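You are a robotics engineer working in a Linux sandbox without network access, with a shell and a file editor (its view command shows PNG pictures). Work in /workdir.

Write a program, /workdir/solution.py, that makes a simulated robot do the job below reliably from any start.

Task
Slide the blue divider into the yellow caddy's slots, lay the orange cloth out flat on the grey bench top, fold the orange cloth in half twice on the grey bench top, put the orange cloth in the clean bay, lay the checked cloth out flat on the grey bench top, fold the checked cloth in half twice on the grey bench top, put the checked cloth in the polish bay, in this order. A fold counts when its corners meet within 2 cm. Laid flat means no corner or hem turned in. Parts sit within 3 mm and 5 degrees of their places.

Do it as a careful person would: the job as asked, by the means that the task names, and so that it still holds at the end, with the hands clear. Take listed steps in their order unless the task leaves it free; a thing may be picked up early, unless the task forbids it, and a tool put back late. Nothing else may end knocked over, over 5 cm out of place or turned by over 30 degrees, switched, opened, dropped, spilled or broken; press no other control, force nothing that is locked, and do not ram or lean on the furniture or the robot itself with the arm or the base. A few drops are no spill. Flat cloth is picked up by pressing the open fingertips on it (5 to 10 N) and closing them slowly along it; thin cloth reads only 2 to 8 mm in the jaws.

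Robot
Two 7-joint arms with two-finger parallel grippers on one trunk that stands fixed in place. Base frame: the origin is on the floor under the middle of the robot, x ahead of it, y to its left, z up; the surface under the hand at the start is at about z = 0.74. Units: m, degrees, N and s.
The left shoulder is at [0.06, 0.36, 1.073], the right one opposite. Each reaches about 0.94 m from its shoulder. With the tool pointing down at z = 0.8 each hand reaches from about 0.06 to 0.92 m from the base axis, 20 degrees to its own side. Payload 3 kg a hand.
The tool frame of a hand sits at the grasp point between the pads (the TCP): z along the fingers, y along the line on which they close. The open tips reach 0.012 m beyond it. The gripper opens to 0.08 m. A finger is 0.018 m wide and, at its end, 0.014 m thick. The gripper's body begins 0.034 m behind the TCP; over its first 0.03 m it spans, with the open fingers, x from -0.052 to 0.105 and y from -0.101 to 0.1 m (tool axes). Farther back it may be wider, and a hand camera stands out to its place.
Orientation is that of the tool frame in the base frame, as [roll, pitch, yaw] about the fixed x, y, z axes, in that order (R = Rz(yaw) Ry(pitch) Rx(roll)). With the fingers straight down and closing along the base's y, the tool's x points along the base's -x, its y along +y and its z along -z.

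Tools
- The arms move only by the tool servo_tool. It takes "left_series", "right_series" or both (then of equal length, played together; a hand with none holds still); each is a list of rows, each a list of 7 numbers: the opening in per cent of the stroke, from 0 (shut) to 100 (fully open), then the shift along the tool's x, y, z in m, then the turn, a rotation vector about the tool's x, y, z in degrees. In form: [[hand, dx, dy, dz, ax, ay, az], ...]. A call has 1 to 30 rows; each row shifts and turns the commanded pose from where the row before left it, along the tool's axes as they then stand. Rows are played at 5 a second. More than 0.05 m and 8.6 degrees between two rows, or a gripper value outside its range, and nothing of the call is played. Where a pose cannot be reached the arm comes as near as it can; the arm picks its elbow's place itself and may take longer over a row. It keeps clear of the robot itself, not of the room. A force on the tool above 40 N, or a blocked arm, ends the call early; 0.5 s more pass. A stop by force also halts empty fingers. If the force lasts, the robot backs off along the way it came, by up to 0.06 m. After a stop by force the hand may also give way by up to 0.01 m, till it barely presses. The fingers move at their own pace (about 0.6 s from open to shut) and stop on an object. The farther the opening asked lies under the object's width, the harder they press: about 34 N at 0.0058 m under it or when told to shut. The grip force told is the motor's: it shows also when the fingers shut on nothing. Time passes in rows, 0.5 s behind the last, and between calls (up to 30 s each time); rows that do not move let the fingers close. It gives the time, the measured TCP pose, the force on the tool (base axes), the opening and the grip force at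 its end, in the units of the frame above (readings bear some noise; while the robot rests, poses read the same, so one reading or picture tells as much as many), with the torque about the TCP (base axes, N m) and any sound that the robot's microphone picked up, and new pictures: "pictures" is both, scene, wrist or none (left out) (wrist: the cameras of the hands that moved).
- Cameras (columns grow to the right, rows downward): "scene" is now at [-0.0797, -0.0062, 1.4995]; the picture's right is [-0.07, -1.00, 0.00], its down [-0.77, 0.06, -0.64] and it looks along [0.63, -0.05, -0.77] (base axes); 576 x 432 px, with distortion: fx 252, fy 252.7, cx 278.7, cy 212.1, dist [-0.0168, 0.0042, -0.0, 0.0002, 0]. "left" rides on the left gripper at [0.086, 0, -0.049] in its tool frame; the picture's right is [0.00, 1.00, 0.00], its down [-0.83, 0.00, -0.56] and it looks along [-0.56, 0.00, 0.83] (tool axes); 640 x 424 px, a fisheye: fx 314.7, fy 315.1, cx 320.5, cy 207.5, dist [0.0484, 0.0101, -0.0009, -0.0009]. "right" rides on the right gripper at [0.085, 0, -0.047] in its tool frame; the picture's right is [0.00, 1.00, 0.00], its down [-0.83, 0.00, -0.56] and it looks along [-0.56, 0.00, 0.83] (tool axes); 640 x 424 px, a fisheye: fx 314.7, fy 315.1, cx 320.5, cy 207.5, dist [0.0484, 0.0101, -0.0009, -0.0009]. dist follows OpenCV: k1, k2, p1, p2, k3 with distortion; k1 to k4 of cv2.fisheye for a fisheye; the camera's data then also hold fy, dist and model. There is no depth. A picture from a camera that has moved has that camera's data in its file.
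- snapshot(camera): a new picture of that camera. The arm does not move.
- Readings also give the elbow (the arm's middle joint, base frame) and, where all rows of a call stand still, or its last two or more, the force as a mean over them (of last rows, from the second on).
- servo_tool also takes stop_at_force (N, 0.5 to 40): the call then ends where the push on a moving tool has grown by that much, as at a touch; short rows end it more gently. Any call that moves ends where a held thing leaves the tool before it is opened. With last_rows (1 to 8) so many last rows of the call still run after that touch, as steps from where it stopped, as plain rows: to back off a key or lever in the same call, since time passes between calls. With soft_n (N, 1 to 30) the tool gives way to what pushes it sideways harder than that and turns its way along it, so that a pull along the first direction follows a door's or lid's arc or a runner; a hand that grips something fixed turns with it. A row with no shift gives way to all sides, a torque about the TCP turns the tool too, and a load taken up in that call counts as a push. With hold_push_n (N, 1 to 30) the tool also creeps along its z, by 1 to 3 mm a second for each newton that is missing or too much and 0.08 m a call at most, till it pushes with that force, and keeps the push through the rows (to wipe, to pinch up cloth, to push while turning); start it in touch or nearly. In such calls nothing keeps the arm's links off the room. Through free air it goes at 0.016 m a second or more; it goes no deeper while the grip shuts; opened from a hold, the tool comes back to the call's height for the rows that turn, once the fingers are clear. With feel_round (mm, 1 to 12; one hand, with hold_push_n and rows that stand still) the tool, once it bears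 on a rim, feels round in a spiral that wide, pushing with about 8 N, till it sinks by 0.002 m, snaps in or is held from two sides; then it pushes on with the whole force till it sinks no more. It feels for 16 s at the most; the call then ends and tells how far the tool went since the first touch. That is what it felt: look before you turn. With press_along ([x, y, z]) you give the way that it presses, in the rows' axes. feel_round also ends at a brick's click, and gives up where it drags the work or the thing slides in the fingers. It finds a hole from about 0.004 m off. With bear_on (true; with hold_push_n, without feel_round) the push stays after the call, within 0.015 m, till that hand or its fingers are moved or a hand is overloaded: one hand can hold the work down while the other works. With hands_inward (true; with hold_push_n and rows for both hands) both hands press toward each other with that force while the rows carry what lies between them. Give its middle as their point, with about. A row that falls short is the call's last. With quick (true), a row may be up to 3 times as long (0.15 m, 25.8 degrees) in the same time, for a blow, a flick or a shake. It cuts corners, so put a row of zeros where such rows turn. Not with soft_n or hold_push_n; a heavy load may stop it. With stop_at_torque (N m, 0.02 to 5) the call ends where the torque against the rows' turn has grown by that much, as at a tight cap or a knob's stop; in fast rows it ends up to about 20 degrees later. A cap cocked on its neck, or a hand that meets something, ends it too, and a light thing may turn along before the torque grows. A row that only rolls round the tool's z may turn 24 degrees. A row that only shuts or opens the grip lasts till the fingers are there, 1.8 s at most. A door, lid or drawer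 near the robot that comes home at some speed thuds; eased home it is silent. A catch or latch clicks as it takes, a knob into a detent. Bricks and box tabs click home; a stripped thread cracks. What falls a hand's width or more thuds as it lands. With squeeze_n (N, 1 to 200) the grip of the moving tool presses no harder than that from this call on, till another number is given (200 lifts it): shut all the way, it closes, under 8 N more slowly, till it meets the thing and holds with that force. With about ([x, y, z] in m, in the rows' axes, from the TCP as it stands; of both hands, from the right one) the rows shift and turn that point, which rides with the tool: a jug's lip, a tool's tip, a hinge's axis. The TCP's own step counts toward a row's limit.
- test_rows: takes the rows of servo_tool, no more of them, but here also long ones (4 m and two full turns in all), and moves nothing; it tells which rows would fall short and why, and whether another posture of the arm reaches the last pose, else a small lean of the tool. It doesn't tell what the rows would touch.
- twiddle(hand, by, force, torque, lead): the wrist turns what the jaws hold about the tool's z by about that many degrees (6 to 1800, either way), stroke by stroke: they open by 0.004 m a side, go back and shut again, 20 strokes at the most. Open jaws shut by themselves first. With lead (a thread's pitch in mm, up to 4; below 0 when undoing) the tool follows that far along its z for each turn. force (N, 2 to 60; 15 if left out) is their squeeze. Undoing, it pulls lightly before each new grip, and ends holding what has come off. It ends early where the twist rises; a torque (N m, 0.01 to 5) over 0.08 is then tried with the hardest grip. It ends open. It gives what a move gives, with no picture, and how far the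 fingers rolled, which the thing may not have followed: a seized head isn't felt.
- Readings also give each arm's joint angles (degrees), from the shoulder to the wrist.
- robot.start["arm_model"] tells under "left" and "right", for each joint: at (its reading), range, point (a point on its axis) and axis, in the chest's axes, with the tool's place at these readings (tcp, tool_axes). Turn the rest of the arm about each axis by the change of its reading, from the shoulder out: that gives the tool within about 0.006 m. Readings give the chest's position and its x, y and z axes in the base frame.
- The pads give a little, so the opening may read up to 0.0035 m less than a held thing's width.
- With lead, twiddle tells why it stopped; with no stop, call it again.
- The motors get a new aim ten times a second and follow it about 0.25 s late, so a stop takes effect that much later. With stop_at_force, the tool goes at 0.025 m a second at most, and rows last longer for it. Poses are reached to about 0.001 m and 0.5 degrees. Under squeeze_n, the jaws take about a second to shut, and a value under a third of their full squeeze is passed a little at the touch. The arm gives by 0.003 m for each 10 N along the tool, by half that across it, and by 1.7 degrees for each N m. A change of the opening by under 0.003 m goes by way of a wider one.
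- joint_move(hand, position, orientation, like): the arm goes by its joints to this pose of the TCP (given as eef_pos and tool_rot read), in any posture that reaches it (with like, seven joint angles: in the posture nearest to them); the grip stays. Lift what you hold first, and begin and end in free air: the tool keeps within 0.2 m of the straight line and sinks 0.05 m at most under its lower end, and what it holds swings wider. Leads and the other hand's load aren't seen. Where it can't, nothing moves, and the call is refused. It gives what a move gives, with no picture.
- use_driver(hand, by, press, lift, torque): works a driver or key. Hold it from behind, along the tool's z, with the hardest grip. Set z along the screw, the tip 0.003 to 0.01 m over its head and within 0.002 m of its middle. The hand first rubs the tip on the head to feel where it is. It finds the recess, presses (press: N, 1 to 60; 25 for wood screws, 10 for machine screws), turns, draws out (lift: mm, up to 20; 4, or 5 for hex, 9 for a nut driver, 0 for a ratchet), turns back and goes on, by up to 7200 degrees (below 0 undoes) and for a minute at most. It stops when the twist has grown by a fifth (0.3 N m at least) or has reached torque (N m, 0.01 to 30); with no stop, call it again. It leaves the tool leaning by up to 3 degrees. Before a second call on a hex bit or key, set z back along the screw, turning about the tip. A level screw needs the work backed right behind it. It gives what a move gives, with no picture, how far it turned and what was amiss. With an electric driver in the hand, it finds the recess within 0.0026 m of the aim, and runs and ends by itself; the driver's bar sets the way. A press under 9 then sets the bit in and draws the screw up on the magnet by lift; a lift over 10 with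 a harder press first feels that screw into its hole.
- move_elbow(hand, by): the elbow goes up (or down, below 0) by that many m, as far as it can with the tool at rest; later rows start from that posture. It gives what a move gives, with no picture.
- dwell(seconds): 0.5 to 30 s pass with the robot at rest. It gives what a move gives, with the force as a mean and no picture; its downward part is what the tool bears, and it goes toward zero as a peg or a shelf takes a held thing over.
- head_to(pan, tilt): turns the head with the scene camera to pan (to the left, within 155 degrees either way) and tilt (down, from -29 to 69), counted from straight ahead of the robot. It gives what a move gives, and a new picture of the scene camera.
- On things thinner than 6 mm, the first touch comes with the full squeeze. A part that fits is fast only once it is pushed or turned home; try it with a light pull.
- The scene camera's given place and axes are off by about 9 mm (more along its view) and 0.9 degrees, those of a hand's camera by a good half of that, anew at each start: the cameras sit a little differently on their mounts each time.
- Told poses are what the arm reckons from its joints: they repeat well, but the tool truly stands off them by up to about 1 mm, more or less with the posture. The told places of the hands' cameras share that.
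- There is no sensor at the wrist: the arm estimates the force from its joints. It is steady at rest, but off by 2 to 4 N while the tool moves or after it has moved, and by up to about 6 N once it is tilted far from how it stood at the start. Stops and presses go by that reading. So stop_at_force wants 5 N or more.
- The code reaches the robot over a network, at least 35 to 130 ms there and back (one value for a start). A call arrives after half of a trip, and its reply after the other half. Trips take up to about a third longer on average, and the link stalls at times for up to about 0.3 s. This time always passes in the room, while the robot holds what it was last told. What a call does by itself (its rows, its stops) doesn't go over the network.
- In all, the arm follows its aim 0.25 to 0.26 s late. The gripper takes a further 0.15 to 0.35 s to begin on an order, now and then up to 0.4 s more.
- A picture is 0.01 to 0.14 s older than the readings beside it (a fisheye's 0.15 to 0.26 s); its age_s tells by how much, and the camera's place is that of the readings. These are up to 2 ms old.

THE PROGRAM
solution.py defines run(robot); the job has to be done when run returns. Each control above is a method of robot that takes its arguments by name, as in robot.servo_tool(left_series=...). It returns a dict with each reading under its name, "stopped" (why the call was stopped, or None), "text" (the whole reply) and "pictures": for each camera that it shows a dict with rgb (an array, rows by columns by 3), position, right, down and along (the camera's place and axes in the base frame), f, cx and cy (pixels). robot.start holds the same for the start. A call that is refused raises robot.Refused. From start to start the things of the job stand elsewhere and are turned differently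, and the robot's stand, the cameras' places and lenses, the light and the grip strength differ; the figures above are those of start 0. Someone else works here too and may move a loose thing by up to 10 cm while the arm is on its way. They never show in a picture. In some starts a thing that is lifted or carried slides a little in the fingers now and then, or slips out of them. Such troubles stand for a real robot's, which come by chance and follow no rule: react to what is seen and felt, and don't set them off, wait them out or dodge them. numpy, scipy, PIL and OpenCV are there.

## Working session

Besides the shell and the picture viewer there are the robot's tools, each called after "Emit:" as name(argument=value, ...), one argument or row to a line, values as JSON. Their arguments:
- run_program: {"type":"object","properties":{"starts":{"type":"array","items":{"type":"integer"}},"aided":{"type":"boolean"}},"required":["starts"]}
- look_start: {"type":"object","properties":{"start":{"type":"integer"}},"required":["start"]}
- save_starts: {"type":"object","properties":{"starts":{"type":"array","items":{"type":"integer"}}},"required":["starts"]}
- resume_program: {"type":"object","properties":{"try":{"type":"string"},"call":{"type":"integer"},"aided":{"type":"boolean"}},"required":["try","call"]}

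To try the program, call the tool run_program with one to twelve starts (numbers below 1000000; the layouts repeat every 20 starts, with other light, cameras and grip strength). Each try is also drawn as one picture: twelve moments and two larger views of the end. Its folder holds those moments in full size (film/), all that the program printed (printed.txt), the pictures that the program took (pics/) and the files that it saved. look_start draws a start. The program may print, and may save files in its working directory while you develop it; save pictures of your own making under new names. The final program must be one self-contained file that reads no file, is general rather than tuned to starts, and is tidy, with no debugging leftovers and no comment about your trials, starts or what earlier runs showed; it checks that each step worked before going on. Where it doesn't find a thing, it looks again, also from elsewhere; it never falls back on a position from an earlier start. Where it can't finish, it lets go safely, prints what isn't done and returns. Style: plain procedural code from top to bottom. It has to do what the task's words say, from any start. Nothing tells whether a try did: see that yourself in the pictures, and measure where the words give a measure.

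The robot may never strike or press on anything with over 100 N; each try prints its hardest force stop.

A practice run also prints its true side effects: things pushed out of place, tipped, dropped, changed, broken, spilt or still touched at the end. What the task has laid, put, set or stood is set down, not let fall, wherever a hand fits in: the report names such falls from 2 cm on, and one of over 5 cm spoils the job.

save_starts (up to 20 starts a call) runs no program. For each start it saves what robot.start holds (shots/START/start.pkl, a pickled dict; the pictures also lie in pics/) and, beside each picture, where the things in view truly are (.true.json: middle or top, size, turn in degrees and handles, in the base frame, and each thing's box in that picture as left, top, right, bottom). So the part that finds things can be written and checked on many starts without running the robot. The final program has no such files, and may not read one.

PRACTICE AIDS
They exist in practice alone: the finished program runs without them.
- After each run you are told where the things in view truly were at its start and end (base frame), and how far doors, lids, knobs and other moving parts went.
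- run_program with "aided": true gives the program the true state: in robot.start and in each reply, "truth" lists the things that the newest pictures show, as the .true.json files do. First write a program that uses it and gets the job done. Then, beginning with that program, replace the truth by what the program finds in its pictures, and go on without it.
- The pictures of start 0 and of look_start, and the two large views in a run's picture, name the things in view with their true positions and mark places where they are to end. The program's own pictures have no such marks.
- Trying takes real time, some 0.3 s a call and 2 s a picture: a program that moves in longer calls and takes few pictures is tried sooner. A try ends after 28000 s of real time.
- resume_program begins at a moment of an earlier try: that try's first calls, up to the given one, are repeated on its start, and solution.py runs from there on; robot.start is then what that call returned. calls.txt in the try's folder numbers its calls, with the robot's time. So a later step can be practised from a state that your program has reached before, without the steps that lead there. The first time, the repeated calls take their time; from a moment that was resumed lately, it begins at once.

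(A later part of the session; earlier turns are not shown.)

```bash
def box(middle, axes, size):
    signs = np.array([[a, b, c] for a in (-1, 1) for b in (-1, 1) for c in (-1, 1)])
    return middle + (signs * size / 2) @ axes.T


def misfit(eye, rays, corners):
    """The angle by which each ray passes outside the convex body with these corners."""
    d = corners - eye
    d /= np.linalg.norm(d, axis=1, keepdims=True)
    ahead = unit(d.mean(0))
    side = np.cross(ahead, [0.6, 0.8, 0.0])
    flat = np.column_stack([d @ side, d @ np.cross(ahead, side)]) / (d @ ahead).clip(0.02)[:, None]
    ring = d[cv2.convexHull(flat.astype(np.float32), returnPoints=False)[:, 0]]
    normals = np.cross(ring, np.roll(ring, -1, 0))
    normals /= (np.linalg.norm(normals, axis=1) + 1e-12)[:, None] * np.where(normals @ ahead > 0, -1, 1)[:, None]
    return (rays @ normals.T).max(1)


def fit(marks, mounts=(0,) * 12, caddy=(0,) * 3, divider=(0,) * 6):
    """Fits the hand cameras' mounts, the caddy and the divider to the marks and gives the median misfit in pixels.

    The other arguments tell how far each number is likely to be off (mm, degrees); 0 holds it fixed.
    """
    slack = np.array([*mounts, *caddy, *divider], float)
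    free = slack > 0

    def state(values):
        x = np.zeros(len(slack))
        x[free] = values
        middle, axes = W["divider"]
        return {"mount": W["mount"] | {"left": W["mount"]["left"] + x[:6], "right": W["mount"]["right"] + x[6:12]},
                "caddy": W["caddy"] + x[12:15] / [1000, 1000, 1],
                "divider": (middle + axes @ x[15:18] / 1000, axes @ Rotation.from_rotvec(x[18:], degrees=True).as_matrix())}

    def errors(values):
        s = state(values)
        middle, axes = np.array([*s["caddy"][:2], FLOOR]), spin(s["caddy"][2])
        bodies = {"caddy": [box(middle + [0, 0, BENCH + CADDY[2] / 2 - FLOOR], axes, CADDY)],
                  "label": [box(middle + end * BAY * axes[:, 0], axes, LABEL) for end in (-1, 1)],
                  "divider": [box(*s["divider"], DIVIDER)]}
        out = []
        for picture, part, rays in marks:
            eye, turn = placed(picture, s["mount"][picture["name"]])
            out.append(picture["f"] * np.min([misfit(eye, rays @ turn.T, body) for body in bodies[part]], axis=0))
        return np.concatenate(out)

    def softened(values, scale):
        e = errors(values)
        return np.concatenate([np.sign(e) * scale * np.sqrt(np.log1p((e / scale) ** 2)), 2 * values / slack[free]])

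    values = np.zeros(free.sum())
    for scale in (10.0, 2.5, 0.7):
        values = least_squares(softened, values, args=(scale,), max_nfev=15, xtol=1e-4, ftol=1e-4).x
    error = np.median(np.abs(errors(values)))
    W.update(state(values))
    return error


def guess_caddy(marks):
    """Takes the caddy's place roughly from its outline in one picture."""
    points = np.vstack([on_level(picture, rays, BENCH + 0.04) for picture, part, rays in marks if part == "caddy"])
    middle, (a, b), angle = cv2.minAreaRect(points.astype(np.float32))
    W["caddy"] = np.array([*middle, wrap(angle if a > b else angle + 90, 0, 180)])


def in_caddy(along, across=0.0):
    """A point given in the caddy's own axes."""
    return W["caddy"][:2] + spin(W["caddy"][2])[:2, :2] @ [along, across]


def read_labels(picture):
    """Which end of the caddy each bay is at: POLISH is the longer word."""
    spans = {}
    for end in (-1, 1):
        a, b = np.meshgrid(np.linspace(-0.013, 0.013, 27), np.linspace(-0.056, 0.056, 225), indexing="ij")
        spots = W["caddy"][:2] + np.stack([a + end * BAY, b], -1) @ spin(W["caddy"][2])[:2, :2].T
        grey = sample(picture["rgb"].mean(2), project(picture, np.dstack([spots, np.full_like(a, FLOOR)])))
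        darkest = grey.min(0)
        ink = np.flatnonzero(darkest < (np.percentile(darkest, 20) + np.percentile(grey, 90)) / 2)
        spans[end] = np.ptp(ink) if len(ink) else 0
    log("labels", spans)  #DEV
    polish = max(spans, key=spans.get)
    W["bay"] = {"polish": polish * BAY, "clean": -polish * BAY}


def find_bench_edges(picture):
    """The bench's front edge and its right edge, behind which a wall stands."""
    x, y = W["caddy"][:2]
    cell = 0.002
    view, clear = top_view(picture, (x - 0.36, x + 0.25), (y - 1.0, y - 0.13), BENCH, cell)
    shade = np.log(cv2.GaussianBlur(view, (0, 0), 1.0) + 5)
    step = np.where(clear[6:] & clear[:-6], (shade[6:] - shade[:-6]).mean(2), 0)
    front = np.argmax(np.percentile(step[:170, -200:], 30, axis=1)) + 3
    step = np.where(clear[:, 6:] & clear[:, :-6], np.linalg.norm(shade[:, 6:] - shade[:, :-6], axis=2), 0)
    side = np.argmax(np.percentile(step[front + 5:front + 200, :-130], 30, axis=0)) + 3
    W["front"], W["wall"] = x - 0.36 + front * cell, y - 1.0 + side * cell


def survey():
    """Finds the caddy and the bench's edges, and learns from them how the hand cameras sit."""
    marks = caddy_marks(W["robot"].start["pictures"]["scene"] | {"name": "scene"})
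    for pan, tilt in ((15, 50), (45, 45), (-30, 45)):
        if not marks:
            W["now"] = W["robot"].head_to(pan=pan, tilt=tilt)
            marks = caddy_marks(photo("scene"))
    if not marks:
        return False
    guess_caddy(marks)
    fit(marks, caddy=(50, 50, 20))
    x, y = W["caddy"][:2]
    tour = [(lens_at(x, y + 0.08, 1.22, 0), lens_at(x - 0.05, y - 0.40, 1.27, 0)),
            (lens_at(x - 0.13, y + 0.10, 1.08, -60, -10), lens_at(x - 0.05, y - 0.36, 1.12, 60, -5)),
            (lens_at(x + 0.08, y + 0.02, 1.03, -90), lens_at(x + 0.05, y - 0.42, 1.00, 100, 10)),
            (lens_at(x - 0.01, y + 0.01, 1.13, -170), None)]
    pictures = []
    for left, right in tour:
        travel({"left": left, "right": resting("right") if right is None else right}, rest=2)
        pictures += [photo(hand) for hand in (HANDS if right is not None else ["left"])]
    marks = [mark for picture in pictures for mark in caddy_marks(picture)]
    if not marks:
        return False
    error = fit(marks, mounts=(6, 6, 6, 0.6, 0.6, 0.6) * 2, caddy=(50, 50, 20))
    find_bench_edges(pictures[1])
    read_labels(pictures[4])
    log("survey", round(error, 2), np.round(W["caddy"], 4), "true", truth("yellow wiper caddy")["centre"], "front %.3f wall %.3f" % (W["front"], W["wall"]), W["bay"], np.round(W["mount"]["left"], 1), np.round(W["mount"]["right"], 1))  #DEV
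    return error < 1.5


EOF
cat > 30_divider.py <<'EOF'
# ---------------------------------------------------------------- the divider

def divider_heading():
    return bearing(W["divider"][1][:, 0])


def find_divider():
    """Looks for the divider from above with the left hand. True if it is found standing upright."""
    x, y = W["caddy"][:2]
    upright = BENCH + 0.006 + DIVIDER[2] / 2
    for dx, dy in ((0, 0.08), (0, 0.30), (0.12, 0.15), (0, -0.15)):
        travel({"left": lens_at(x + dx, y + dy, 1.20, 0), "right": resting("right")}, rest=2)
        picture = photo("left")
        marks = divider_marks(picture, np.array([x + dx, y + dy, upright]), 0.45)
        if marks:
            middle, (a, b), angle = cv2.minAreaRect(on_level(picture, marks[0][2], upright).astype(np.float32))
            W["divider"] = (np.array([*middle, upright]), spin(wrap(angle if a > b else angle + 90, -20, 180)))
            error = fit(marks, divider=(30, 30, 0, 0, 0, 20))
            log("divider found", round(error, 2), np.round(W["divider"][0], 4), round(divider_heading(), 1), truth("blue divider"))  #DEV
            if error < 1.0:
                return True
    return False


def take_divider():
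    """Grips the upright divider by the middle of its top edge and lifts it over the caddy's height."""
    for _ in range(4):
        middle, heading = W["divider"][0], divider_heading()
        W["opening"]["left"] = STROKE
        travel({"left": np.array([*middle[:2], middle[2] + 0.10, heading, 0, 0])}, rest=2)
        marks = divider_marks(photo("left"), middle, 0.15)
        if not marks or fit(marks, divider=(30, 30, 1, 1, 1, 20)) > 2:
            return False
        log("divider near", np.round(W["divider"][0], 4), round(divider_heading(), 1), truth("blue divider"))  #DEV
        if np.linalg.norm(W["divider"][0] - middle) < 0.012:
            break
    middle = W["divider"][0]
    hold = np.array([*middle[:2], middle[2] + 0.017, divider_heading(), 0, 0])
    W["opening"]["left"] = 0.04
    move({"left": raised(hold, 0.035)})
    if move({"left": hold}, step=0.005, stop_at_force=10):
        grip(["left"], 0.0)
        if 0.001 < width("left") < 0.008 and move({"left": raised(hold, 0.07)}, step=0.015):
            return True
    grip(["left"], 0.04)
    return False


def insert_divider():
    """Measures the held divider against the caddy with both hand cameras and lowers it into the slots."""
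    seat = FLOOR + DIVIDER[2] / 2
    held = (np.array([0, 0, 0.017]), np.diag([-1.0, 1.0, -1.0]))

    def hand_pose(xy, z):
        """The hand's pose that puts the divider's middle there, level and along the slots."""
        axes = spin(W["caddy"][2] - 90) @ held[1].T
        heading, pitch, roll = Rotation.from_matrix(axes * [-1, 1, -1]).as_euler("ZYX", degrees=True)
        return np.array([*(np.array([*xy, z]) - axes @ held[0]), heading, -pitch, roll])

    for nudge in ((0, 0), (0, 0), (1.2, 0), (-1.2, 0), (0, 1.5), (0, -1.5), (2.4, 0), (-2.4, 0)):
        x, y = W["caddy"][:2]
        move({"left": hand_pose([x, y], seat + 0.072), "right": lens_at(x - 0.25, y - 0.13, 1.00, 28, 5)}, step=0.03, rest=2)
        if width("left") < 0.001:
            return False
        hand = pose("left")
        W["divider"] = (hand[:3] + tool_axes(hand) @ held[0], tool_axes(hand) @ held[1])
        pictures = [photo("left"), photo("right")]
        marks = [mark for picture in pictures for mark in caddy_marks(picture)]
        fit(marks, caddy=(50, 50, 20))
        marks += [mark for picture in pictures for mark in divider_marks(picture, W["divider"][0], 0.15)]
        fit([mark for mark in marks if mark[1] == "divider" and mark[0]["name"] == "right"] or marks, divider=(20, 0, 20, 0, 20, 0))
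        error = fit(marks, mounts=(1, 1, 1, 0.15, 0.15, 0.15) * 2, caddy=(5, 5, 2), divider=(20, 0.2, 20, 0.2, 20, 0.2))
        held = (tool_axes(hand).T @ (W["divider"][0] - hand[:3]), tool_axes(hand).T @ W["divider"][1])
        log("held", round(error, 2), [m[1] for m in marks], "caddy", np.round(W["caddy"], 4), "div", np.round(W["divider"][0], 4), np.round(held[0], 4), np.round(hand_pose([x, y], 0)[3:], 1), truth("blue divider"))  #DEV
        goal = in_caddy(nudge[0] / 1000, nudge[1] / 1000)
        move({"left": hand_pose(goal, seat + 0.072)}, step=0.02)
        for height in (0.060, 0.057):
            move({"left": hand_pose(goal, seat + height)}, step=0.005, rest=1)
        say("aimed", ["left"])  #DEV
        move({"left": hand_pose(goal, seat + 0.030)}, step=0.002, stop_at_force=6)
        if pose("left")[2] < hand_pose(goal, seat + 0.035)[2]:
            move({"left": hand_pose(goal, seat - 0.006)}, step=0.004, stop_at_force=10)
            say("pushed", ["left"])  #DEV
            if pose("left")[2] < hand_pose(goal, seat + 0.004)[2]:
                grip(["left"], 0.04)
                return True
        say("blocked", ["left"])  #DEV
        move({"left": np.array([*pose("left")[:2], hand[2], *pose("left")[3:]])}, step=0.015)
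    return False


def divider_seated():
    """Looks whether the divider stands in its slots, all the way down."""
    x, y = W["caddy"][:2]
    seat = np.array([x, y, FLOOR + DIVIDER[2] / 2])
    W["opening"]["left"] = STROKE
    move({"left": raised(pose("left"), 0.06)})
    travel({"left": lens_at(x - 0.16, y + 0.02, 1.00, 0, -5), "right": resting("right")}, rest=2)
    picture = photo("left")
    marks = divider_marks(picture, seat, 0.06)
    if not marks:
        return False
    W["divider"] = (seat, spin(W["caddy"][2] - 90))
    error = fit(marks, divider=(5, 2, 10, 1, 10, 2))
    tilt = np.degrees(np.arccos(min(1.0, W["divider"][1][2, 2])))
    log("seated", round(error, 2), np.round(W["divider"][0] - seat, 4), round(tilt, 1), truth("blue divider"))  #DEV
    return error < 1.5 and np.linalg.norm(W["divider"][0] - seat) < 0.004 and tilt < 3


def fit_divider():
    for _ in range(4):
        if find_divider() and take_divider() and insert_divider() and divider_seated():
            return True
    return False


EOF
cat > 40_cloth.py <<'EOF'
# ---------------------------------------------------------------- cloths in pictures

def cloth_in(picture, name, z=BENCH + 0.003):
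    """The cloth's outline on the bench as points 4 mm apart, and whether all of it shows."""
    cell, x0, y0 = 0.002, W["front"] - 0.02, W["wall"] + 0.004
    view, clear = top_view(picture, (x0, x0 + 0.70), (y0, W["caddy"][1] + 0.25), z, cell)
    tone = cv2.GaussianBlur(balanced(view), (0, 0), 0.6)
    red, green, blue = np.moveaxis(tone / (tone.mean(2, keepdims=True) + 0.03), 2, 0)
    orange = (red - green > 0.42) & (green > 0.9 * blue)
    if name == "orange":
        mask = orange & (green < 0.66 * red)
    else:
        squares = clear & (green - red > 0.10) & (green - blue > 0.06)
        foreign = grown(orange | (green - blue > 0.45) | (blue - green > 0.2), 3)
        mask = (green - blue > 0.045) & grown(squares, 16) & ~foreign
    mask = cv2.morphologyEx((mask & clear).astype(np.uint8), cv2.MORPH_OPEN, np.ones((3, 3), np.uint8))
    parts = blobs(mask, 600)
    if not parts:
        return None, False
    part = filled(parts[0])
    rim = rim_of(part)[:, ::-1] * cell + [x0, y0]
    rim = np.mean([np.roll(rim, k, 0) for k in (-1, 0, 1)], axis=0)
    run = np.concatenate([[0], np.cumsum(np.linalg.norm(np.diff(rim, axis=0), axis=1))])
    even = np.arange(0, run[-1], 0.004)
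    return np.column_stack([np.interp(even, run, rim[:, k]) for k in (0, 1)]), not (grown(part, 3) & ~clear).any()


def area_of(outline):
    return cv2.contourArea(outline.astype(np.float32))


def centre_of(outline):
    m = cv2.moments(outline.astype(np.float32))
    return np.array([m["m10"], m["m01"]]) / m["m00"]


def look_at(name):
    """The cloth's outline, seen from above by the right hand; None if it is nowhere to be seen."""
    W["opening"].update(left=STROKE, right=STROKE)
    middle = np.array([W["front"] + 0.22, W["caddy"][1] - 0.37])
    places = [middle + d for d in ([0, 0], [0.15, -0.12], [0.15, 0.15], [-0.05, 0.28])]
    spot, outline = W["seen"].get(name, middle), None
    for _ in range(6):
        spot = np.clip(spot, [W["front"] + 0.15, W["wall"] + 0.22], [0.68, W["caddy"][1] - 0.10])
        travel({"left": resting("left"), "right": lens_at(*spot, 1.25, 0)}, rest=2)
        W["picture"] = photo("right")
        outline, whole = cloth_in(W["picture"], name)
        if outline is None:
            if not places:
                return None
            spot = places.pop(0)
            continue
        W["seen"][name] = spot = (outline.min(0) + outline.max(0)) / 2
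        if whole:
            break
    snapshot_log(name, outline)  #DEV
    return outline


def rectangle_around(outline, size):
    """The corners of the rectangle of this size whose sides run along most of the outline.

    They come as far left, far right, near right, near left; size is (along x, along y).
    """
    best = (-np.inf, None)
    for heading in np.arange(-45, 45, 1.0):
        axes = spin(heading)[:2, :2]
        points = outline @ axes
        low, high = np.percentile(points, [3, 97], axis=0)
        options = np.array([low + size / 2, (low + high) / 2, high - size / 2])
        for middle in ([a, b] for a in options[:, 0] for b in options[:, 1]):
            outside = (np.abs(points - middle) - size / 2).max(1)
            score = np.exp(-(outside / 0.006) ** 2).sum() - (outside > 0.012).sum()
            if score > best[0]:
                best = (score, (middle + np.array([[1, 1], [1, -1], [-1, -1], [-1, 1]]) * size / 2) @ axes.T)
    return best[1]


def nearest(outline, points):
    return outline[np.linalg.norm(outline[None] - points[:, None], axis=2).argmin(1)]


def own_corners(outline, corners):
    """The outline's points that stand out farthest toward the rectangle's corners."""
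    outward = corners - corners.mean(0)
    return outline[(outward @ outline.T).argmax(1)]


def shortfall(outline, corners):
    """How far the outline stays from the rectangle at its corners, and at worst along its sides."""
    sides = np.vstack([a + np.linspace(0.1, 0.9, 17)[:, None] * (b - a) for a, b in zip(corners, np.roll(corners, -1, 0))])
    return np.linalg.norm(nearest(outline, corners) - corners, axis=1), np.linalg.norm(nearest(outline, sides) - sides, axis=1).max()


# ---------------------------------------------------------------- handling cloth

def free_at(hand, xy, heading):
    """Whether the hand reaches the bench there, clear of the wall and the caddy."""
    if np.linalg.norm(xy - SHOULDER[hand]) > 0.78 or abs(heading - MID_HEADING[hand]) > 125:
        return False
    body = [[a, b] for a in (-0.105, -0.03, 0.052) for b in (-0.10, -0.05, 0, 0.05, 0.10) if a > -0.1 or abs(b) < 0.06]
    body = xy + np.array(body) @ spin(heading)[:2, :2].T
    from_caddy = np.abs((body - W["caddy"][:2]) @ spin(W["caddy"][2])[:2, :2]) - CADDY[:2] / 2
    return body[:, 1].min() > W["wall"] + 0.015 and from_caddy.max(1).min() > 0.003


def pinch(spots, opening):
    """Presses the open fingertips on the cloth at these (place, heading) and closes them along it."""
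    for hand in spots:
        W["opening"][hand] = opening
    ways = {hand: [above(xy, 0.12, heading), above(xy, 0.025, heading)] for hand, (xy, heading) in spots.items()}
    if not travel({hand: ways.get(hand, resting(hand)) for hand in HANDS}):
        return False
    move({hand: above(xy, 0.008, heading) for hand, (xy, heading) in spots.items()}, step=0.009)
    grip(spots, opening, rows=4, hold_push_n=V["push"])
    say("touch", spots)  #DEV
    if V["close"] == 0:
        grip(spots, 0.0, squeeze_n=30)
    elif V["close"] == 1:
        grip(spots, 0.0)
    elif V["close"] == 2:
        grip(spots, 0.0, rows=3, hold_push_n=V["push"], squeeze_n=30)
    else:
        grip(spots, 0.0, squeeze_n=7)
        grip(spots, 0.0, squeeze_n=200)
    say("pinch", spots)  #DEV
    if all(width(hand) > 0.0006 for hand in spots):
        return True
    let_go(spots)
    return False


def let_go(hands):
    grip(hands, 0.04)
    move({hand: raised(pose(hand), 0.05) for hand in hands}, step=0.02)


def carry(ways, **options):
    """Takes hands that hold cloth through their poses. Where that is cut short, they sink to the last one."""
    if move(ways, **options):
        return True
    move({hand: np.atleast_2d(way)[-1] for hand, way in ways.items()}, step=0.03)
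    return False


def clear_away(name):
    """Moves this cloth to the far right, out of the space in which the other one is folded."""
    goal = np.array([min(W["front"] + 0.46, 0.80), W["wall"] + 0.125])
    for _ in range(3):
        outline = look_at(name)
        if outline is None or not ((outline[:, 0] < W["front"] + 0.42) & (outline[:, 1] > W["wall"] + 0.27)).any():
            return
        spot = centre_of(outline)
        spot[1] = max(spot[1], W["wall"] + 0.125)
        if pinch({"right": (spot, 0.0)}, 0.06):
            carry({"right": [above(spot, 0.20, 0), above(goal, 0.20, 0), above(goal, 0.035, 0)]})
            let_go(["right"])
            W["seen"][name] = goal


def draw_out(name, outline, held_last):
    """Lets the cloth hang from a tip and draws it out on the bench, which bares the corner farthest from it."""
    centre = centre_of(outline)
    inward = (np.roll(outline, 8, 0) + np.roll(outline, -8, 0)) / 2 - outline
    sharp = (inward * (centre - outline)).sum(1) / np.linalg.norm(centre - outline, axis=1)
    score = np.linalg.norm(outline - (centre if held_last is None else held_last), axis=1) + 3 * sharp
    for i in np.argsort(-score):
        way_in = unit(unit(centre - outline[i]) + (unit(inward[i]) if sharp[i] > 0.008 else 0))
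        spot = outline[i] + 0.022 * way_in
        headings = [h for h in (wrap(bearing(way_in) + turn, MID_HEADING["right"]) for turn in (-90, 90)) if free_at("right", spot, h)]
        if headings and spot[0] > W["front"] + 0.02:
            break
    else:
        return None
    heading = min(headings, key=lambda h: abs(h - MID_HEADING["right"]))
    log("draw", np.round(spot, 3), round(heading))  #DEV
    if not pinch({"right": (spot, heading)}, 0.04):
        return outline[i]
    length = CLOTH[name] * 2 ** 0.5
    start = np.array([W["front"] + 0.21, W["caddy"][1] - 0.17])
    end = start - [0, length + 0.02]
    turned = 0.0 if toward(heading + 90) @ way_in > 0 else 180.0
    carry({"right": [above(spot, 0.15, heading), above((spot + start) / 2, length + 0.02, (heading + turned) / 2), above(start, length + 0.02, turned)]}, rest=2)
    cl(name, "hang")  #DEV
    carry({"right": [above(start - [0, 0.04], length - 0.06, turned), above(end + [0, 0.10], 0.04, turned), above(end, 0.008, turned)]}, step=0.035)
    let_go(["right"])
    W["seen"][name] = (start + end) / 2
    return end


def hem_grips(left, right, inward, inset):
    """Where both hands pinch a hem with these ends, or None if they can't."""
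    along = unit(left - right)
    spots = {"left": (left - 0.017 * along + inset * inward, wrap(bearing(-along), MID_HEADING["left"])),
             "right": (right + 0.017 * along + inset * inward, wrap(bearing(along), MID_HEADING["right"]))}
    apart = spots["left"][0] - spots["right"][0]
    if np.linalg.norm(apart) > 0.195 and apart[1] > 0.115 and all(free_at(hand, *spots[hand]) for hand in HANDS):
        return spots
    return None


def best_hem(outline, corners):
    """The best hem for both hands, as (what its ends lack of being corners, grips, direction into the cloth)."""
    hems = []
    for i in range(4):
        side = corners[[i, (i + 1) % 4]]
        along = unit(side[0] - side[1])
        across = unit(corners.mean(0) - side.mean(0))
        # A point of the hem itself serves better than one that lies as far inward.
        lack = np.array([np.hypot((outline - corner) @ along, 1.6 * (outline - corner) @ across) for corner in side])
        ends = sorted(outline[lack.argmin(1)], key=lambda p: -p[1])
        if np.linalg.norm(ends[0] - ends[1]) > 0.1:
            inward = toward(bearing(ends[0] - ends[1]) + 90)
            inward *= np.sign(inward @ across)
            spots = hem_grips(*ends, inward, V["inset"])
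            if spots:
                hems.append((lack.min(1).sum(), spots, inward))
    return hems


def spread(name, spots, inward):
    """Lifts the cloth by a hem until it hangs free, and lays it down again with that hem leading."""
    if not pinch(spots, V["opening"]):
        return False
    side = CLOTH[name]
    apart = np.linalg.norm(spots["left"][0] - spots["right"][0])
    lead = -np.sign(inward[0])
    middle = np.array([W["front"] + 0.055 + side / 2, W["caddy"][1] - 0.215 - side / 2])
    start, end = middle[0] - lead * (side / 2 + 0.02), middle[0] + lead * (side / 2 - V["inset"])

    def both(x, height, apart):
        return above([x, middle[1] + apart / 2], height, -90), above([x, middle[1] - apart / 2], height, 90)

    def ways(*pairs):
        return dict(zip(HANDS, zip(*pairs)))

    lifted = tuple(above(spots[hand][0], 0.12, spots[hand][1]) for hand in HANDS)
    if carry(ways(lifted, both(start + lead * 0.04, side + 0.03, apart), both(start, side + 0.02, apart))):
        say("hung")  #DEV
        if V["taut"]:
            move(ways(both(start, side + 0.02, side - 0.02)), step=0.004, stop_at_force=5)
            apart = pose("left")[1] - pose("right")[1] - 0.003
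            say("taut")  #DEV
        cl(name, "hang")  #DEV
    carry(ways(both(start + lead * 0.03, side - 0.05, apart), both(end - lead * 0.05, 0.035, apart), both(end, 0.005, apart)), step=0.03)
    say("laid")  #DEV
    let_go(HANDS)
    W["seen"][name] = middle
    return np.array([end, middle[1]])


def lay_flat(name):
    """Spreads the cloth until it lies flat and square to the robot. Gives its outline and corners."""
    held_last, best, stalled = None, 0.0, 0
    for turn in range(V["rounds"] + 1):
        outline = look_at(name)
        if outline is None:
            return None
        corners = rectangle_around(outline, np.full(2, CLOTH[name]))
        at_corners, at_sides = shortfall(outline, corners)
        share = area_of(outline) / CLOTH[name] ** 2
        hems = best_hem(outline, corners)
        log("state", name, turn, "share %.2f" % share, "corners", np.round(at_corners * 1000), "sides %.0f" % (at_sides * 1000), "hems", [round(h[0], 3) for h in hems])  #DEV
        if at_corners.max() < 0.017 and at_sides < 0.013 and share > 0.93 and fold_grips(outline, corners):
            return outline, corners
        if turn == V["rounds"]:
            return None
        stalled = 0 if share > best + 0.02 else stalled + 1
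        best = max(best, share)
        lack, spots, inward = min(hems, key=lambda hem: hem[0], default=(1, None, None))
        if lack < 0.16 and stalled < 3:
            laid = spread(name, spots, inward)
            held_last = held_last if laid is False else laid
        else:
            held_last, best, stalled = draw_out(name, outline, held_last), 0.0, 0
    return None


def fold_grips(outline, corners):
    tips = own_corners(outline, corners)
    return hem_grips(tips[0], tips[1], unit(corners[3] - corners[0]), V["inset"])


def fold_over(spots, goals, height, last):
    """Carries pinched places to their goals along an arc and lets go."""
    ways = {}
    for hand, (xy, heading) in spots.items():
        side = np.sign(toward(heading + 90) @ (goals[hand] - xy))
        ways[hand] = [above(xy + (goals[hand] - xy) * (1 - np.cos(np.pi * t)) / 2, height * np.sin(np.pi * t) + last * t, heading, 0, -side * V["lean"] * t)
                      for t in np.linspace(0, 1, 13)[1:]]
    done = carry(ways, step=0.03, rest=1)
    say("over", spots)  #DEV
    photo("right"); cl(W["name"], "held")  #DEV
    grip(spots, 0.04)
    photo("right"); cl(W["name"], "open")  #DEV
    let_go(spots)
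    return done


def fold_twice(name, outline, corners):
    """Folds the far half onto the near one, then the right half onto the left one."""
    side = CLOTH[name]
    spots = fold_grips(outline, corners)
    tips = own_corners(outline, corners)
    back = unit(corners[3] - corners[0])
    shift = (tips[2] + tips[3]) / 2 - V["short"] * back - (spots["left"][0] + spots["right"][0]) / 2
    if not pinch(spots, V["opening"]):
        return None
    photo("right")  #DEV
    fold_over(spots, {hand: spots[hand][0] + shift for hand in HANDS}, 0.36 * side, 0.010)
    outline = look_at(name)
    corners = rectangle_around(outline, np.array([side / 2, side]))
    log("fold1", np.round(shortfall(outline, corners)[0] * 1000), np.round(cv2.minAreaRect(outline.astype(np.float32))[1], 3))  #DEV
    if shortfall(outline, corners)[0].max() > 0.05:
        return None
    left, right = nearest(outline, np.array([corners[0] + corners[3], corners[1] + corners[2]]) / 2)
    way = unit(corners[0] - corners[1])
    spots = {"right": (right + V["inset"] * way, bearing(way) - 90)}
    if not pinch(spots, V["opening"]):
        return None
    photo("right")  #DEV
    fold_over(spots, {"right": left - V["short"] * way}, 0.33 * side, 0.014)
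    outline = look_at(name)
    corners = rectangle_around(outline, np.full(2, side / 2))
    log("fold2", np.round(shortfall(outline, corners)[0] * 1000), np.round(cv2.minAreaRect(outline.astype(np.float32))[1], 3))  #DEV
    return outline, corners


def stow(name, bay, outline, corners):
    """Takes the folded cloth by its open edge and lays it into its bay."""
    way = unit(corners[0] - corners[1])
    edge = nearest(outline, (corners[:1] + corners[3:]) / 2)[0]
    spot, heading = edge - 0.03 * way, bearing(way) - 90
    if not pinch({"left": (spot, heading)}, 0.045):
        return False
    photo("left")  #DEV
    turned, length = W["caddy"][2], CLOTH[name] / 2 - 0.02
    along = W["bay"][bay]
    move({"left": [above(spot, 0.08, heading), above(spot, length + 0.08, heading), above(in_caddy(along, -0.06), length + 0.08, turned)]}, step=0.03, rest=2)
    photo("left"); cl(name, "carried")  #DEV
    move({"left": [above(in_caddy(along, -0.06), length + 0.02, turned), above(in_caddy(along, 0.02), 0.05, turned), above(in_caddy(along, 0.045), 0.03, turned)]}, step=0.015)
    say("in bay", ["left"])  #DEV
    grip(["left"], 0.03)
    move({"left": raised(pose("left"), 0.10)}, step=0.02)
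    W["opening"]["left"] = STROKE
    travel({"left": lens_at(*in_caddy(along), 1.08, 0)}, rest=2)
    photo("left"); cl(name, "stowed")  #DEV
    return True


EOF
cat > 90_run.py <<'EOF'
# ---------------------------------------------------------------- the job

V = {}


def run(robot):
    robot = Spy(robot)  #DEV
    W.update(robot=robot, now=robot.start, opening=dict.fromkeys(HANDS, STROKE), seen={},
             mount={camera: np.zeros(6) for camera in ("scene", *HANDS)}, divider=(np.zeros(3), np.eye(3)))
    i = start_no()
    V.update(push=7, rounds=6, close=i % 4, taut=i % 2, short=0.012, lean=(0, 20)[i // 6 % 2])
    V["opening"], V["inset"] = [(0.03, 0.015), (0.03, 0.028), (0.022, 0.012)][i % 3]
    log(V)
    survey()
    log("divider done", fit_divider())
    clear_away("checked")
    for name, bay in (("orange", "clean"),):
        W["name"] = name
        flat = lay_flat(name)
        if flat:
            folded = fold_twice(name, *flat)
            if folded:
                stow(name, bay, *folded)
    say("end")
EOF
cd /workdir/dev && python3 - <<'EOF'
s=open('aid.py').read()
s=s[:s.index('def say(')].replace('S["robot"]','W["robot"]')
s+='''
def say(tag="",hands=("left","right")):
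    n = W["now"]
    log(tag, "#%d t=%.0f(%.0f)" % (W["robot"].n,n["clock"],time.time()-T0), *["| %s %s F%s w%.1f" % (h[0].upper(), np.round(n[h + "_eef_pos"],4).tolist(), n[h + "_wrist_force"], 1000*n[h + "_grip_width"]) for h in hands], "elb %.2f" % n["right_elbow"][1])
def cl(name,tag=""):
    if tag=="hang" and TR: photo("scene")
    t = truth(name+" cloth")
    if not t: return
    c=np.array(t["own_corners"])
    log("   ",tag, name[:3], np.round(c*1000).astype(int).tolist(), "open",t["lies_open"], "top",t["top_z"],"sides",np.round(1000*np.linalg.norm(c-np.roll(c,-1,0),axis=1)).astype(int).tolist())
    return c
SHOT=[0]
def snapshot_log(name,outline):
    import pickle
    SHOT[0]+=1
    say("look%02d"%SHOT[0],[])
    cl(name,"seen")
    x0,y0=W["front"]-0.03,W["wall"]
    v,_=top_view(W["picture"],(x0,x0+0.56),(y0,y0+0.72),BENCH+0.003,0.0015)
    v=np.clip(balanced(v)*130,0,255).astype(np.uint8)[:,:,::-1].copy()
    px=lambda p:(int((p[1]-y0)/0.0015),int((p[0]-x0)/0.0015))
    if outline is not None:
        for p in outline[::3]: cv2.circle(v,px(p),0,(255,255,0),-1)
    t=truth(name+" cloth")
    if t:
        for p in t["own_corners"]: cv2.circle(v,px(p),3,(0,255,255),1)
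    cv2.imwrite("top%02d.png"%SHOT[0],v[::-1,::-1])
    pickle.dump(dict(name=name,outline=outline,truth=t,call=W["robot"].n,W={k:W[k] for k in ("front","wall","caddy","mount","picture")}),open("top%02d.pkl"%SHOT[0],"wb"))
'''
s=s.replace('''def truth(name):
    return TR.get(name)''','''def truth(name):
    t=TR.get(name)
    if name=="blue divider" and t: return (t["centre"],t["yaw"],t["tilt"])
    if name=="yellow wiper caddy" and not t: return {"centre":None}
    return t''')
open('aid.py','w').write(s)
EOF
cat > /workdir/build.sh <<'EOF'
#!/bin/bash
# build.sh dev [runfile] | final
cd /workdir/src
if [ "$1" = final ]; then cat [0-8]*.py 90_run.py | grep -v '#DEV' > ../solution.py
else cat [0-8]*.py ../dev/aid.py ${2:-90_run.py} > ../solution.py; fi
python3 -m py_compile ../solution.py && wc -l ../solution.py
EOF
chmod +x /workdir/build.sh; /workdir/build.sh dev
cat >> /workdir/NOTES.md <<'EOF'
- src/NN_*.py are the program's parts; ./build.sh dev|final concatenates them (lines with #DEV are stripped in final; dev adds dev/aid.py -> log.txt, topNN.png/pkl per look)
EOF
cat > t_off.py <<'EOF'
import os; os.chdir('/tmp')
import sys,pickle,json,glob,time
exec(''.join(open(f).read() for f in sorted(glob.glob('/workdir/src/[0-8]*.py'))))
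def log(*a): print(*a)
def loadp(f):
    cam=json.load(open(f[:-4]+'.json'))
    for k in ('position','right','down','along','dist'): cam[k]=np.array(cam[k],float)
    cam['rgb']=cv2.imread(f)[:,:,::-1].copy(); cam['name']=f[:-4].split('_')[-1]
    return cam
def reset(): W.clear(); W.update(mount={c: np.zeros(6) for c in ("scene", *HANDS)}, divider=(np.zeros(3), np.eye(3)),seen={})
EOF
OMP_NUM_THREADS=1 python3 - <<'EOF'
exec(open('/workdir/dev/t_off.py').read())
for i in range(20):
    reset(); s=pickle.load(open(f'/workdir/shots/{i}/start.pkl','rb'))
    m=caddy_marks(s['pictures']['scene']|{'name':'scene'}); guess_caddy(m); t=time.time(); e=fit(m,caddy=(50,50,20))
    print(i,np.round(W['caddy'],3),round(e,1),end='; ')
print()
for st in (0,10,15,17):
    reset(); d=f'/workdir/runs/004_start{st}/pics/'
    P=[loadp(d+f+'.png') for f in ['000_left','001_left','002_left','004_left','001_right']]
    m=caddy_marks(P[1]); guess_caddy(m); t=time.time()
    e=fit([k for p in P for k in caddy_marks(p)],mounts=(6,6,6,.6,.6,.6)*2,caddy=(50,50,20))
    find_bench_edges(P[4]); read_labels(P[2]); print(np.round(W['caddy'],4),e,W['front'],W['wall'],time.time()-t)
    up=0.78; mk=divider_marks(P[1],np.array([*W['caddy'][:2],up]),0.45)
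    middle,(a,b),angle=cv2.minAreaRect(on_level(P[1],mk[0][2],up).astype(np.float32))
    W["divider"]=(np.array([*middle,up]),spin(wrap(angle if a>b else angle+90,-20,180))); e=fit(mk,divider=(30,30,0,0,0,20)); print(W['divider'][0],divider_heading(),e)
    for n in CLOTH:
        o,w=cloth_in(P[4],n); t=time.time(); r=rectangle_around(o,np.full(2,.28)); print(n,centre_of(o),area_of(o)/.28**2,w,time.time()-t)
EOF
```

```text
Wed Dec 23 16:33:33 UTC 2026
958 ../solution.py
0 [ 0.472  0.24  -0.11 ] 0.4; 1 [0.569 0.253 0.191] 0.6; 2 [0.577 0.26  1.451] 0.3; 3 [ 0.591  0.255 -0.017] 0.5; 4 [0.522 0.225 0.057] 0.4; 5 [ 0.536  0.252 -0.024] 0.4; 6 [0.529 0.252 0.074] 0.4; 7 [0.55  0.19  0.493] 0.5; 8 [0.552 0.213 1.931] 0.6; 9 [ 0.546  0.189 -0.744] 0.4; 10 [0.47  0.159 1.25 ] 0.4; 11 [ 0.577  0.264 -0.367] 0.4; 12 [0.529 0.201 0.43 ] 0.4; 13 [0.596 0.257 0.034] 0.5; 14 [0.475 0.24  0.367] 0.5; 15 [0.604 0.188 0.087] 0.4; 16 [0.525 0.189 0.632] 0.8; 17 [0.51  0.217 0.89 ] 0.4; 18 [0.534 0.248 0.491] 0.5; 19 [0.59  0.271 0.605] 0.4; 
labels {-1: np.int64(198), 1: np.int64(200)}
[0.4751 0.2499 0.0609] 0.25585066030608794 0.2971034693318445 -0.5360703229798486 1.234290599822998
[0.48867824 0.42135951 0.78      ] 19.740353255053417 0.3320666573293185
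orange [ 0.42841136 -0.27049852] 0.27260811136445745 True 0.029725074768066406
checked [ 0.62756625 -0.24008167] 0.20973892120831947 False 0.02996349334716797
labels {-1: np.int64(199), 1: np.int64(199)}
[0.4745 0.1491 0.2547] 0.33802713834402387 0.2905329890404132 -0.6429060591081248 1.3631558418273926
[0.48769107 0.35128546 0.78      ] 32.135193020224186 0.30354240097771606
orange [ 0.4285869  -0.37351695] 0.2808445755657844 True 0.024618864059448242
checked [ 0.62752997 -0.34052131] 0.2074729417066298 False 0.02517867088317871
labels {-1: np.int64(199), 1: np.int64(200)}
[0.5751 0.2005 0.186 ] 0.3340299692845259 0.39507044092201454 -0.5915250576207733 1.2260355949401855
[0.59683716 0.38543441 0.78      ] 17.674046081199453 0.39385304770850377
orange [ 0.5265253  -0.32136573] 0.278665036613286 True 0.024895429611206055
checked [ 0.7247674  -0.28967884] 0.20872503659612324 False 0.025719165802001953
labels {-1: np.int64(199), 1: np.int64(200)}
[0.5245 0.1994 0.1821] 0.3178212748494249 0.3404684443792611 -0.5906426690722346 1.0699889659881592
[0.46987014 0.36359869 0.78      ] 9.622190759636496 0.3732851998001846
orange [ 0.47907683 -0.32239961] 0.278292442002764 True 0.025673866271972656
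checked [ 0.67834434 -0.29068004] 0.21170698507249264 False 0.025795698165893555
```

```bash
cd /workdir && ls && cat build.sh && wc -l src/* dev/*.py && cat src/10_motion.py
```

```text
__pycache__
build.sh
dev
pics
runs
shots
solution.py
src
start0
view
#!/bin/bash
# build.sh dev [runfile] | final
cd /workdir/src
if [ "$1" = final ]; then cat [0-8]*.py 90_run.py | grep -v '#DEV' > ../solution.py
else cat [0-8]*.py ../dev/aid.py ${2:-90_run.py} > ../solution.py; fi
python3 -m py_compile ../solution.py && wc -l ../solution.py
  136 src/10_motion.py
  275 src/20_vision.py
  116 src/30_divider.py
  350 src/40_cloth.py
   24 src/90_run.py
   57 dev/aid.py
  140 dev/base.py
   32 dev/e1.py
   34 dev/e2.py
   33 dev/e3.py
   88 dev/e4.py
   26 dev/mont.py
   38 dev/t_cal.py
   17 dev/t_col.py
   10 dev/t_off.py
   21 dev/tools.py
   73 dev/vis.py
 1470 total
import cv2
import numpy as np
from scipy.optimize import least_squares
from scipy.spatial.transform import Rotation

# Measures of the bench, the parts and the hands (m).
BENCH = 0.74
FLOOR = BENCH + 0.004
CADDY = np.array([0.38, 0.20, 0.055])
LABEL = np.array([0.04, 0.12, 0.0])
BAY = 0.095
DIVIDER = np.array([0.19, 0.004, 0.068])
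CLOTH = {"orange": 0.28, "checked": 0.28}
TIP = 0.012
STROKE = 0.08
LENS = np.array([0.086, 0.0, -0.049])
SHOULDER = {"left": np.array([0.06, 0.36]), "right": np.array([0.06, -0.36])}
MID_HEADING = {"left": -55.0, "right": 55.0}
HANDS = ("left", "right")

# What is known of the robot and the room during a run.
W = {}


# ---------------------------------------------------------------- moving
# A pose is [x, y, z, heading, lean, roll]. With no lean or roll the fingers point
# down, close across the heading, and the hand's camera looks along the heading.

def unit(v):
    return v / np.linalg.norm(v)


def bearing(v):
    return np.degrees(np.arctan2(v[1], v[0]))


def toward(heading):
    return np.array([np.cos(np.radians(heading)), np.sin(np.radians(heading))])


def wrap(angle, middle, span=360.0):
    return (angle - middle + span / 2) % span - span / 2 + middle


def spin(heading):
    return Rotation.from_euler("z", heading, degrees=True).as_matrix()


def tool_axes(p):
    return Rotation.from_euler("ZYX", [p[3], -p[4], p[5]], degrees=True).as_matrix() * [-1, 1, -1]


def pose(hand):
    axes = Rotation.from_euler("xyz", W["now"][hand + "_tool_rot"], degrees=True).as_matrix()
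    heading, pitch, roll = Rotation.from_matrix(axes * [-1, 1, -1]).as_euler("ZYX", degrees=True)
    return np.array([*W["now"][hand + "_eef_pos"], wrap(heading, MID_HEADING[hand]), -pitch, roll])


def above(xy, height, heading, lean=0.0, roll=0.0):
    """The pose with the fingertips this high over the bench."""
    return np.array([xy[0], xy[1], BENCH + TIP + height, heading, lean, roll])


def lens_at(x, y, z, heading, lean=-24.0):
    """The pose that brings the hand's camera to this place."""
    p = np.array([x, y, z, heading, lean, 0.0])
    p[:3] -= tool_axes(p) @ LENS
    return p


def raised(p, by):
    return p + [0, 0, by, 0, 0, 0]


def play(paths, **options):
    """Plays up to 30 poses a hand, one to a row, with the openings in W["opening"]."""
    for hand, path in paths.items():
        last, rows = pose(hand), []
        for p in path:
            axes = tool_axes(last)
            turn = Rotation.from_matrix(axes.T @ tool_axes(p)).as_rotvec(degrees=True)
            rows.append([100 * W["opening"][hand] / STROKE, *(axes.T @ (p[:3] - last[:3])).tolist(), *turn.tolist()])
            last = p
        options[hand + "_series"] = rows
    W["now"] = W["robot"].servo_tool(**options)
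    return W["now"]["stopped"]


def move(ways, step=0.045, rest=0, **options):
    """Takes each hand through its poses, the hands in step. True if all arrive."""
    ways = {hand: np.atleast_2d(way) for hand, way in ways.items()}
    paths = {hand: [pose(hand)] for hand in ways}
    for i in range(max(len(way) for way in ways.values())):
        legs = {hand: way[min(i, len(way) - 1)] - paths[hand][-1] for hand, way in ways.items()}
        count = max(max(np.linalg.norm(d[:3]) / step, np.abs(d[3:]).sum() / 8.4) for d in legs.values())
        count = max(1, int(np.ceil(count)))
        for hand, d in legs.items():
            paths[hand] += [paths[hand][-1] + d * (k + 1) / count for k in range(count)]
    paths = {hand: path[1:] + path[-1:] * rest for hand, path in paths.items()}
    for first in range(0, len(paths[next(iter(paths))]), 30):
        part = {hand: path[first:first + 30] for hand, path in paths.items()}
        stopped = play(part, **options)
        off = [np.abs(pose(hand) - path[-1]) for hand, path in part.items()]
        if stopped or max(max(d[:3].max() / 0.008, d[3:].max() / 4) for d in off) > 1:
            if not (stopped and "as much as" in stopped): log("   SHORT", np.round(off, 3).tolist(), W["now"]["text"].split("\n")[-1][:250])  #DEV
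            return False
    return True


def grip(hands, opening, rows=1, **options):
    """Sets the opening of these hands, which stand still."""
    for hand in hands:
        W["opening"][hand] = opening
    return play({hand: [pose(hand)] * rows for hand in hands}, **options)


def width(hand):
    return W["now"][hand + "_grip_width"]


def travel(goals, height=0.12, **options):
    """Brings free hands to their goals, the fingertips at least this high on the way."""
    ways, level = {}, BENCH + TIP + height
    for hand, goal in goals.items():
        way = np.atleast_2d(goal)
        start = pose(hand)
        ways[hand] = [raised(start, max(0, level - start[2])), raised(way[0], max(0, level - way[0][2])), *way]
    return move(ways, **options)


def resting(hand):
    """Where a hand waits, out of the other's way."""
    x, y = W["caddy"][:2]
    return above([x - 0.02, y + 0.10], 0.25, -45) if hand == "left" else above([x - 0.02, y - 0.50], 0.30, 45)
```

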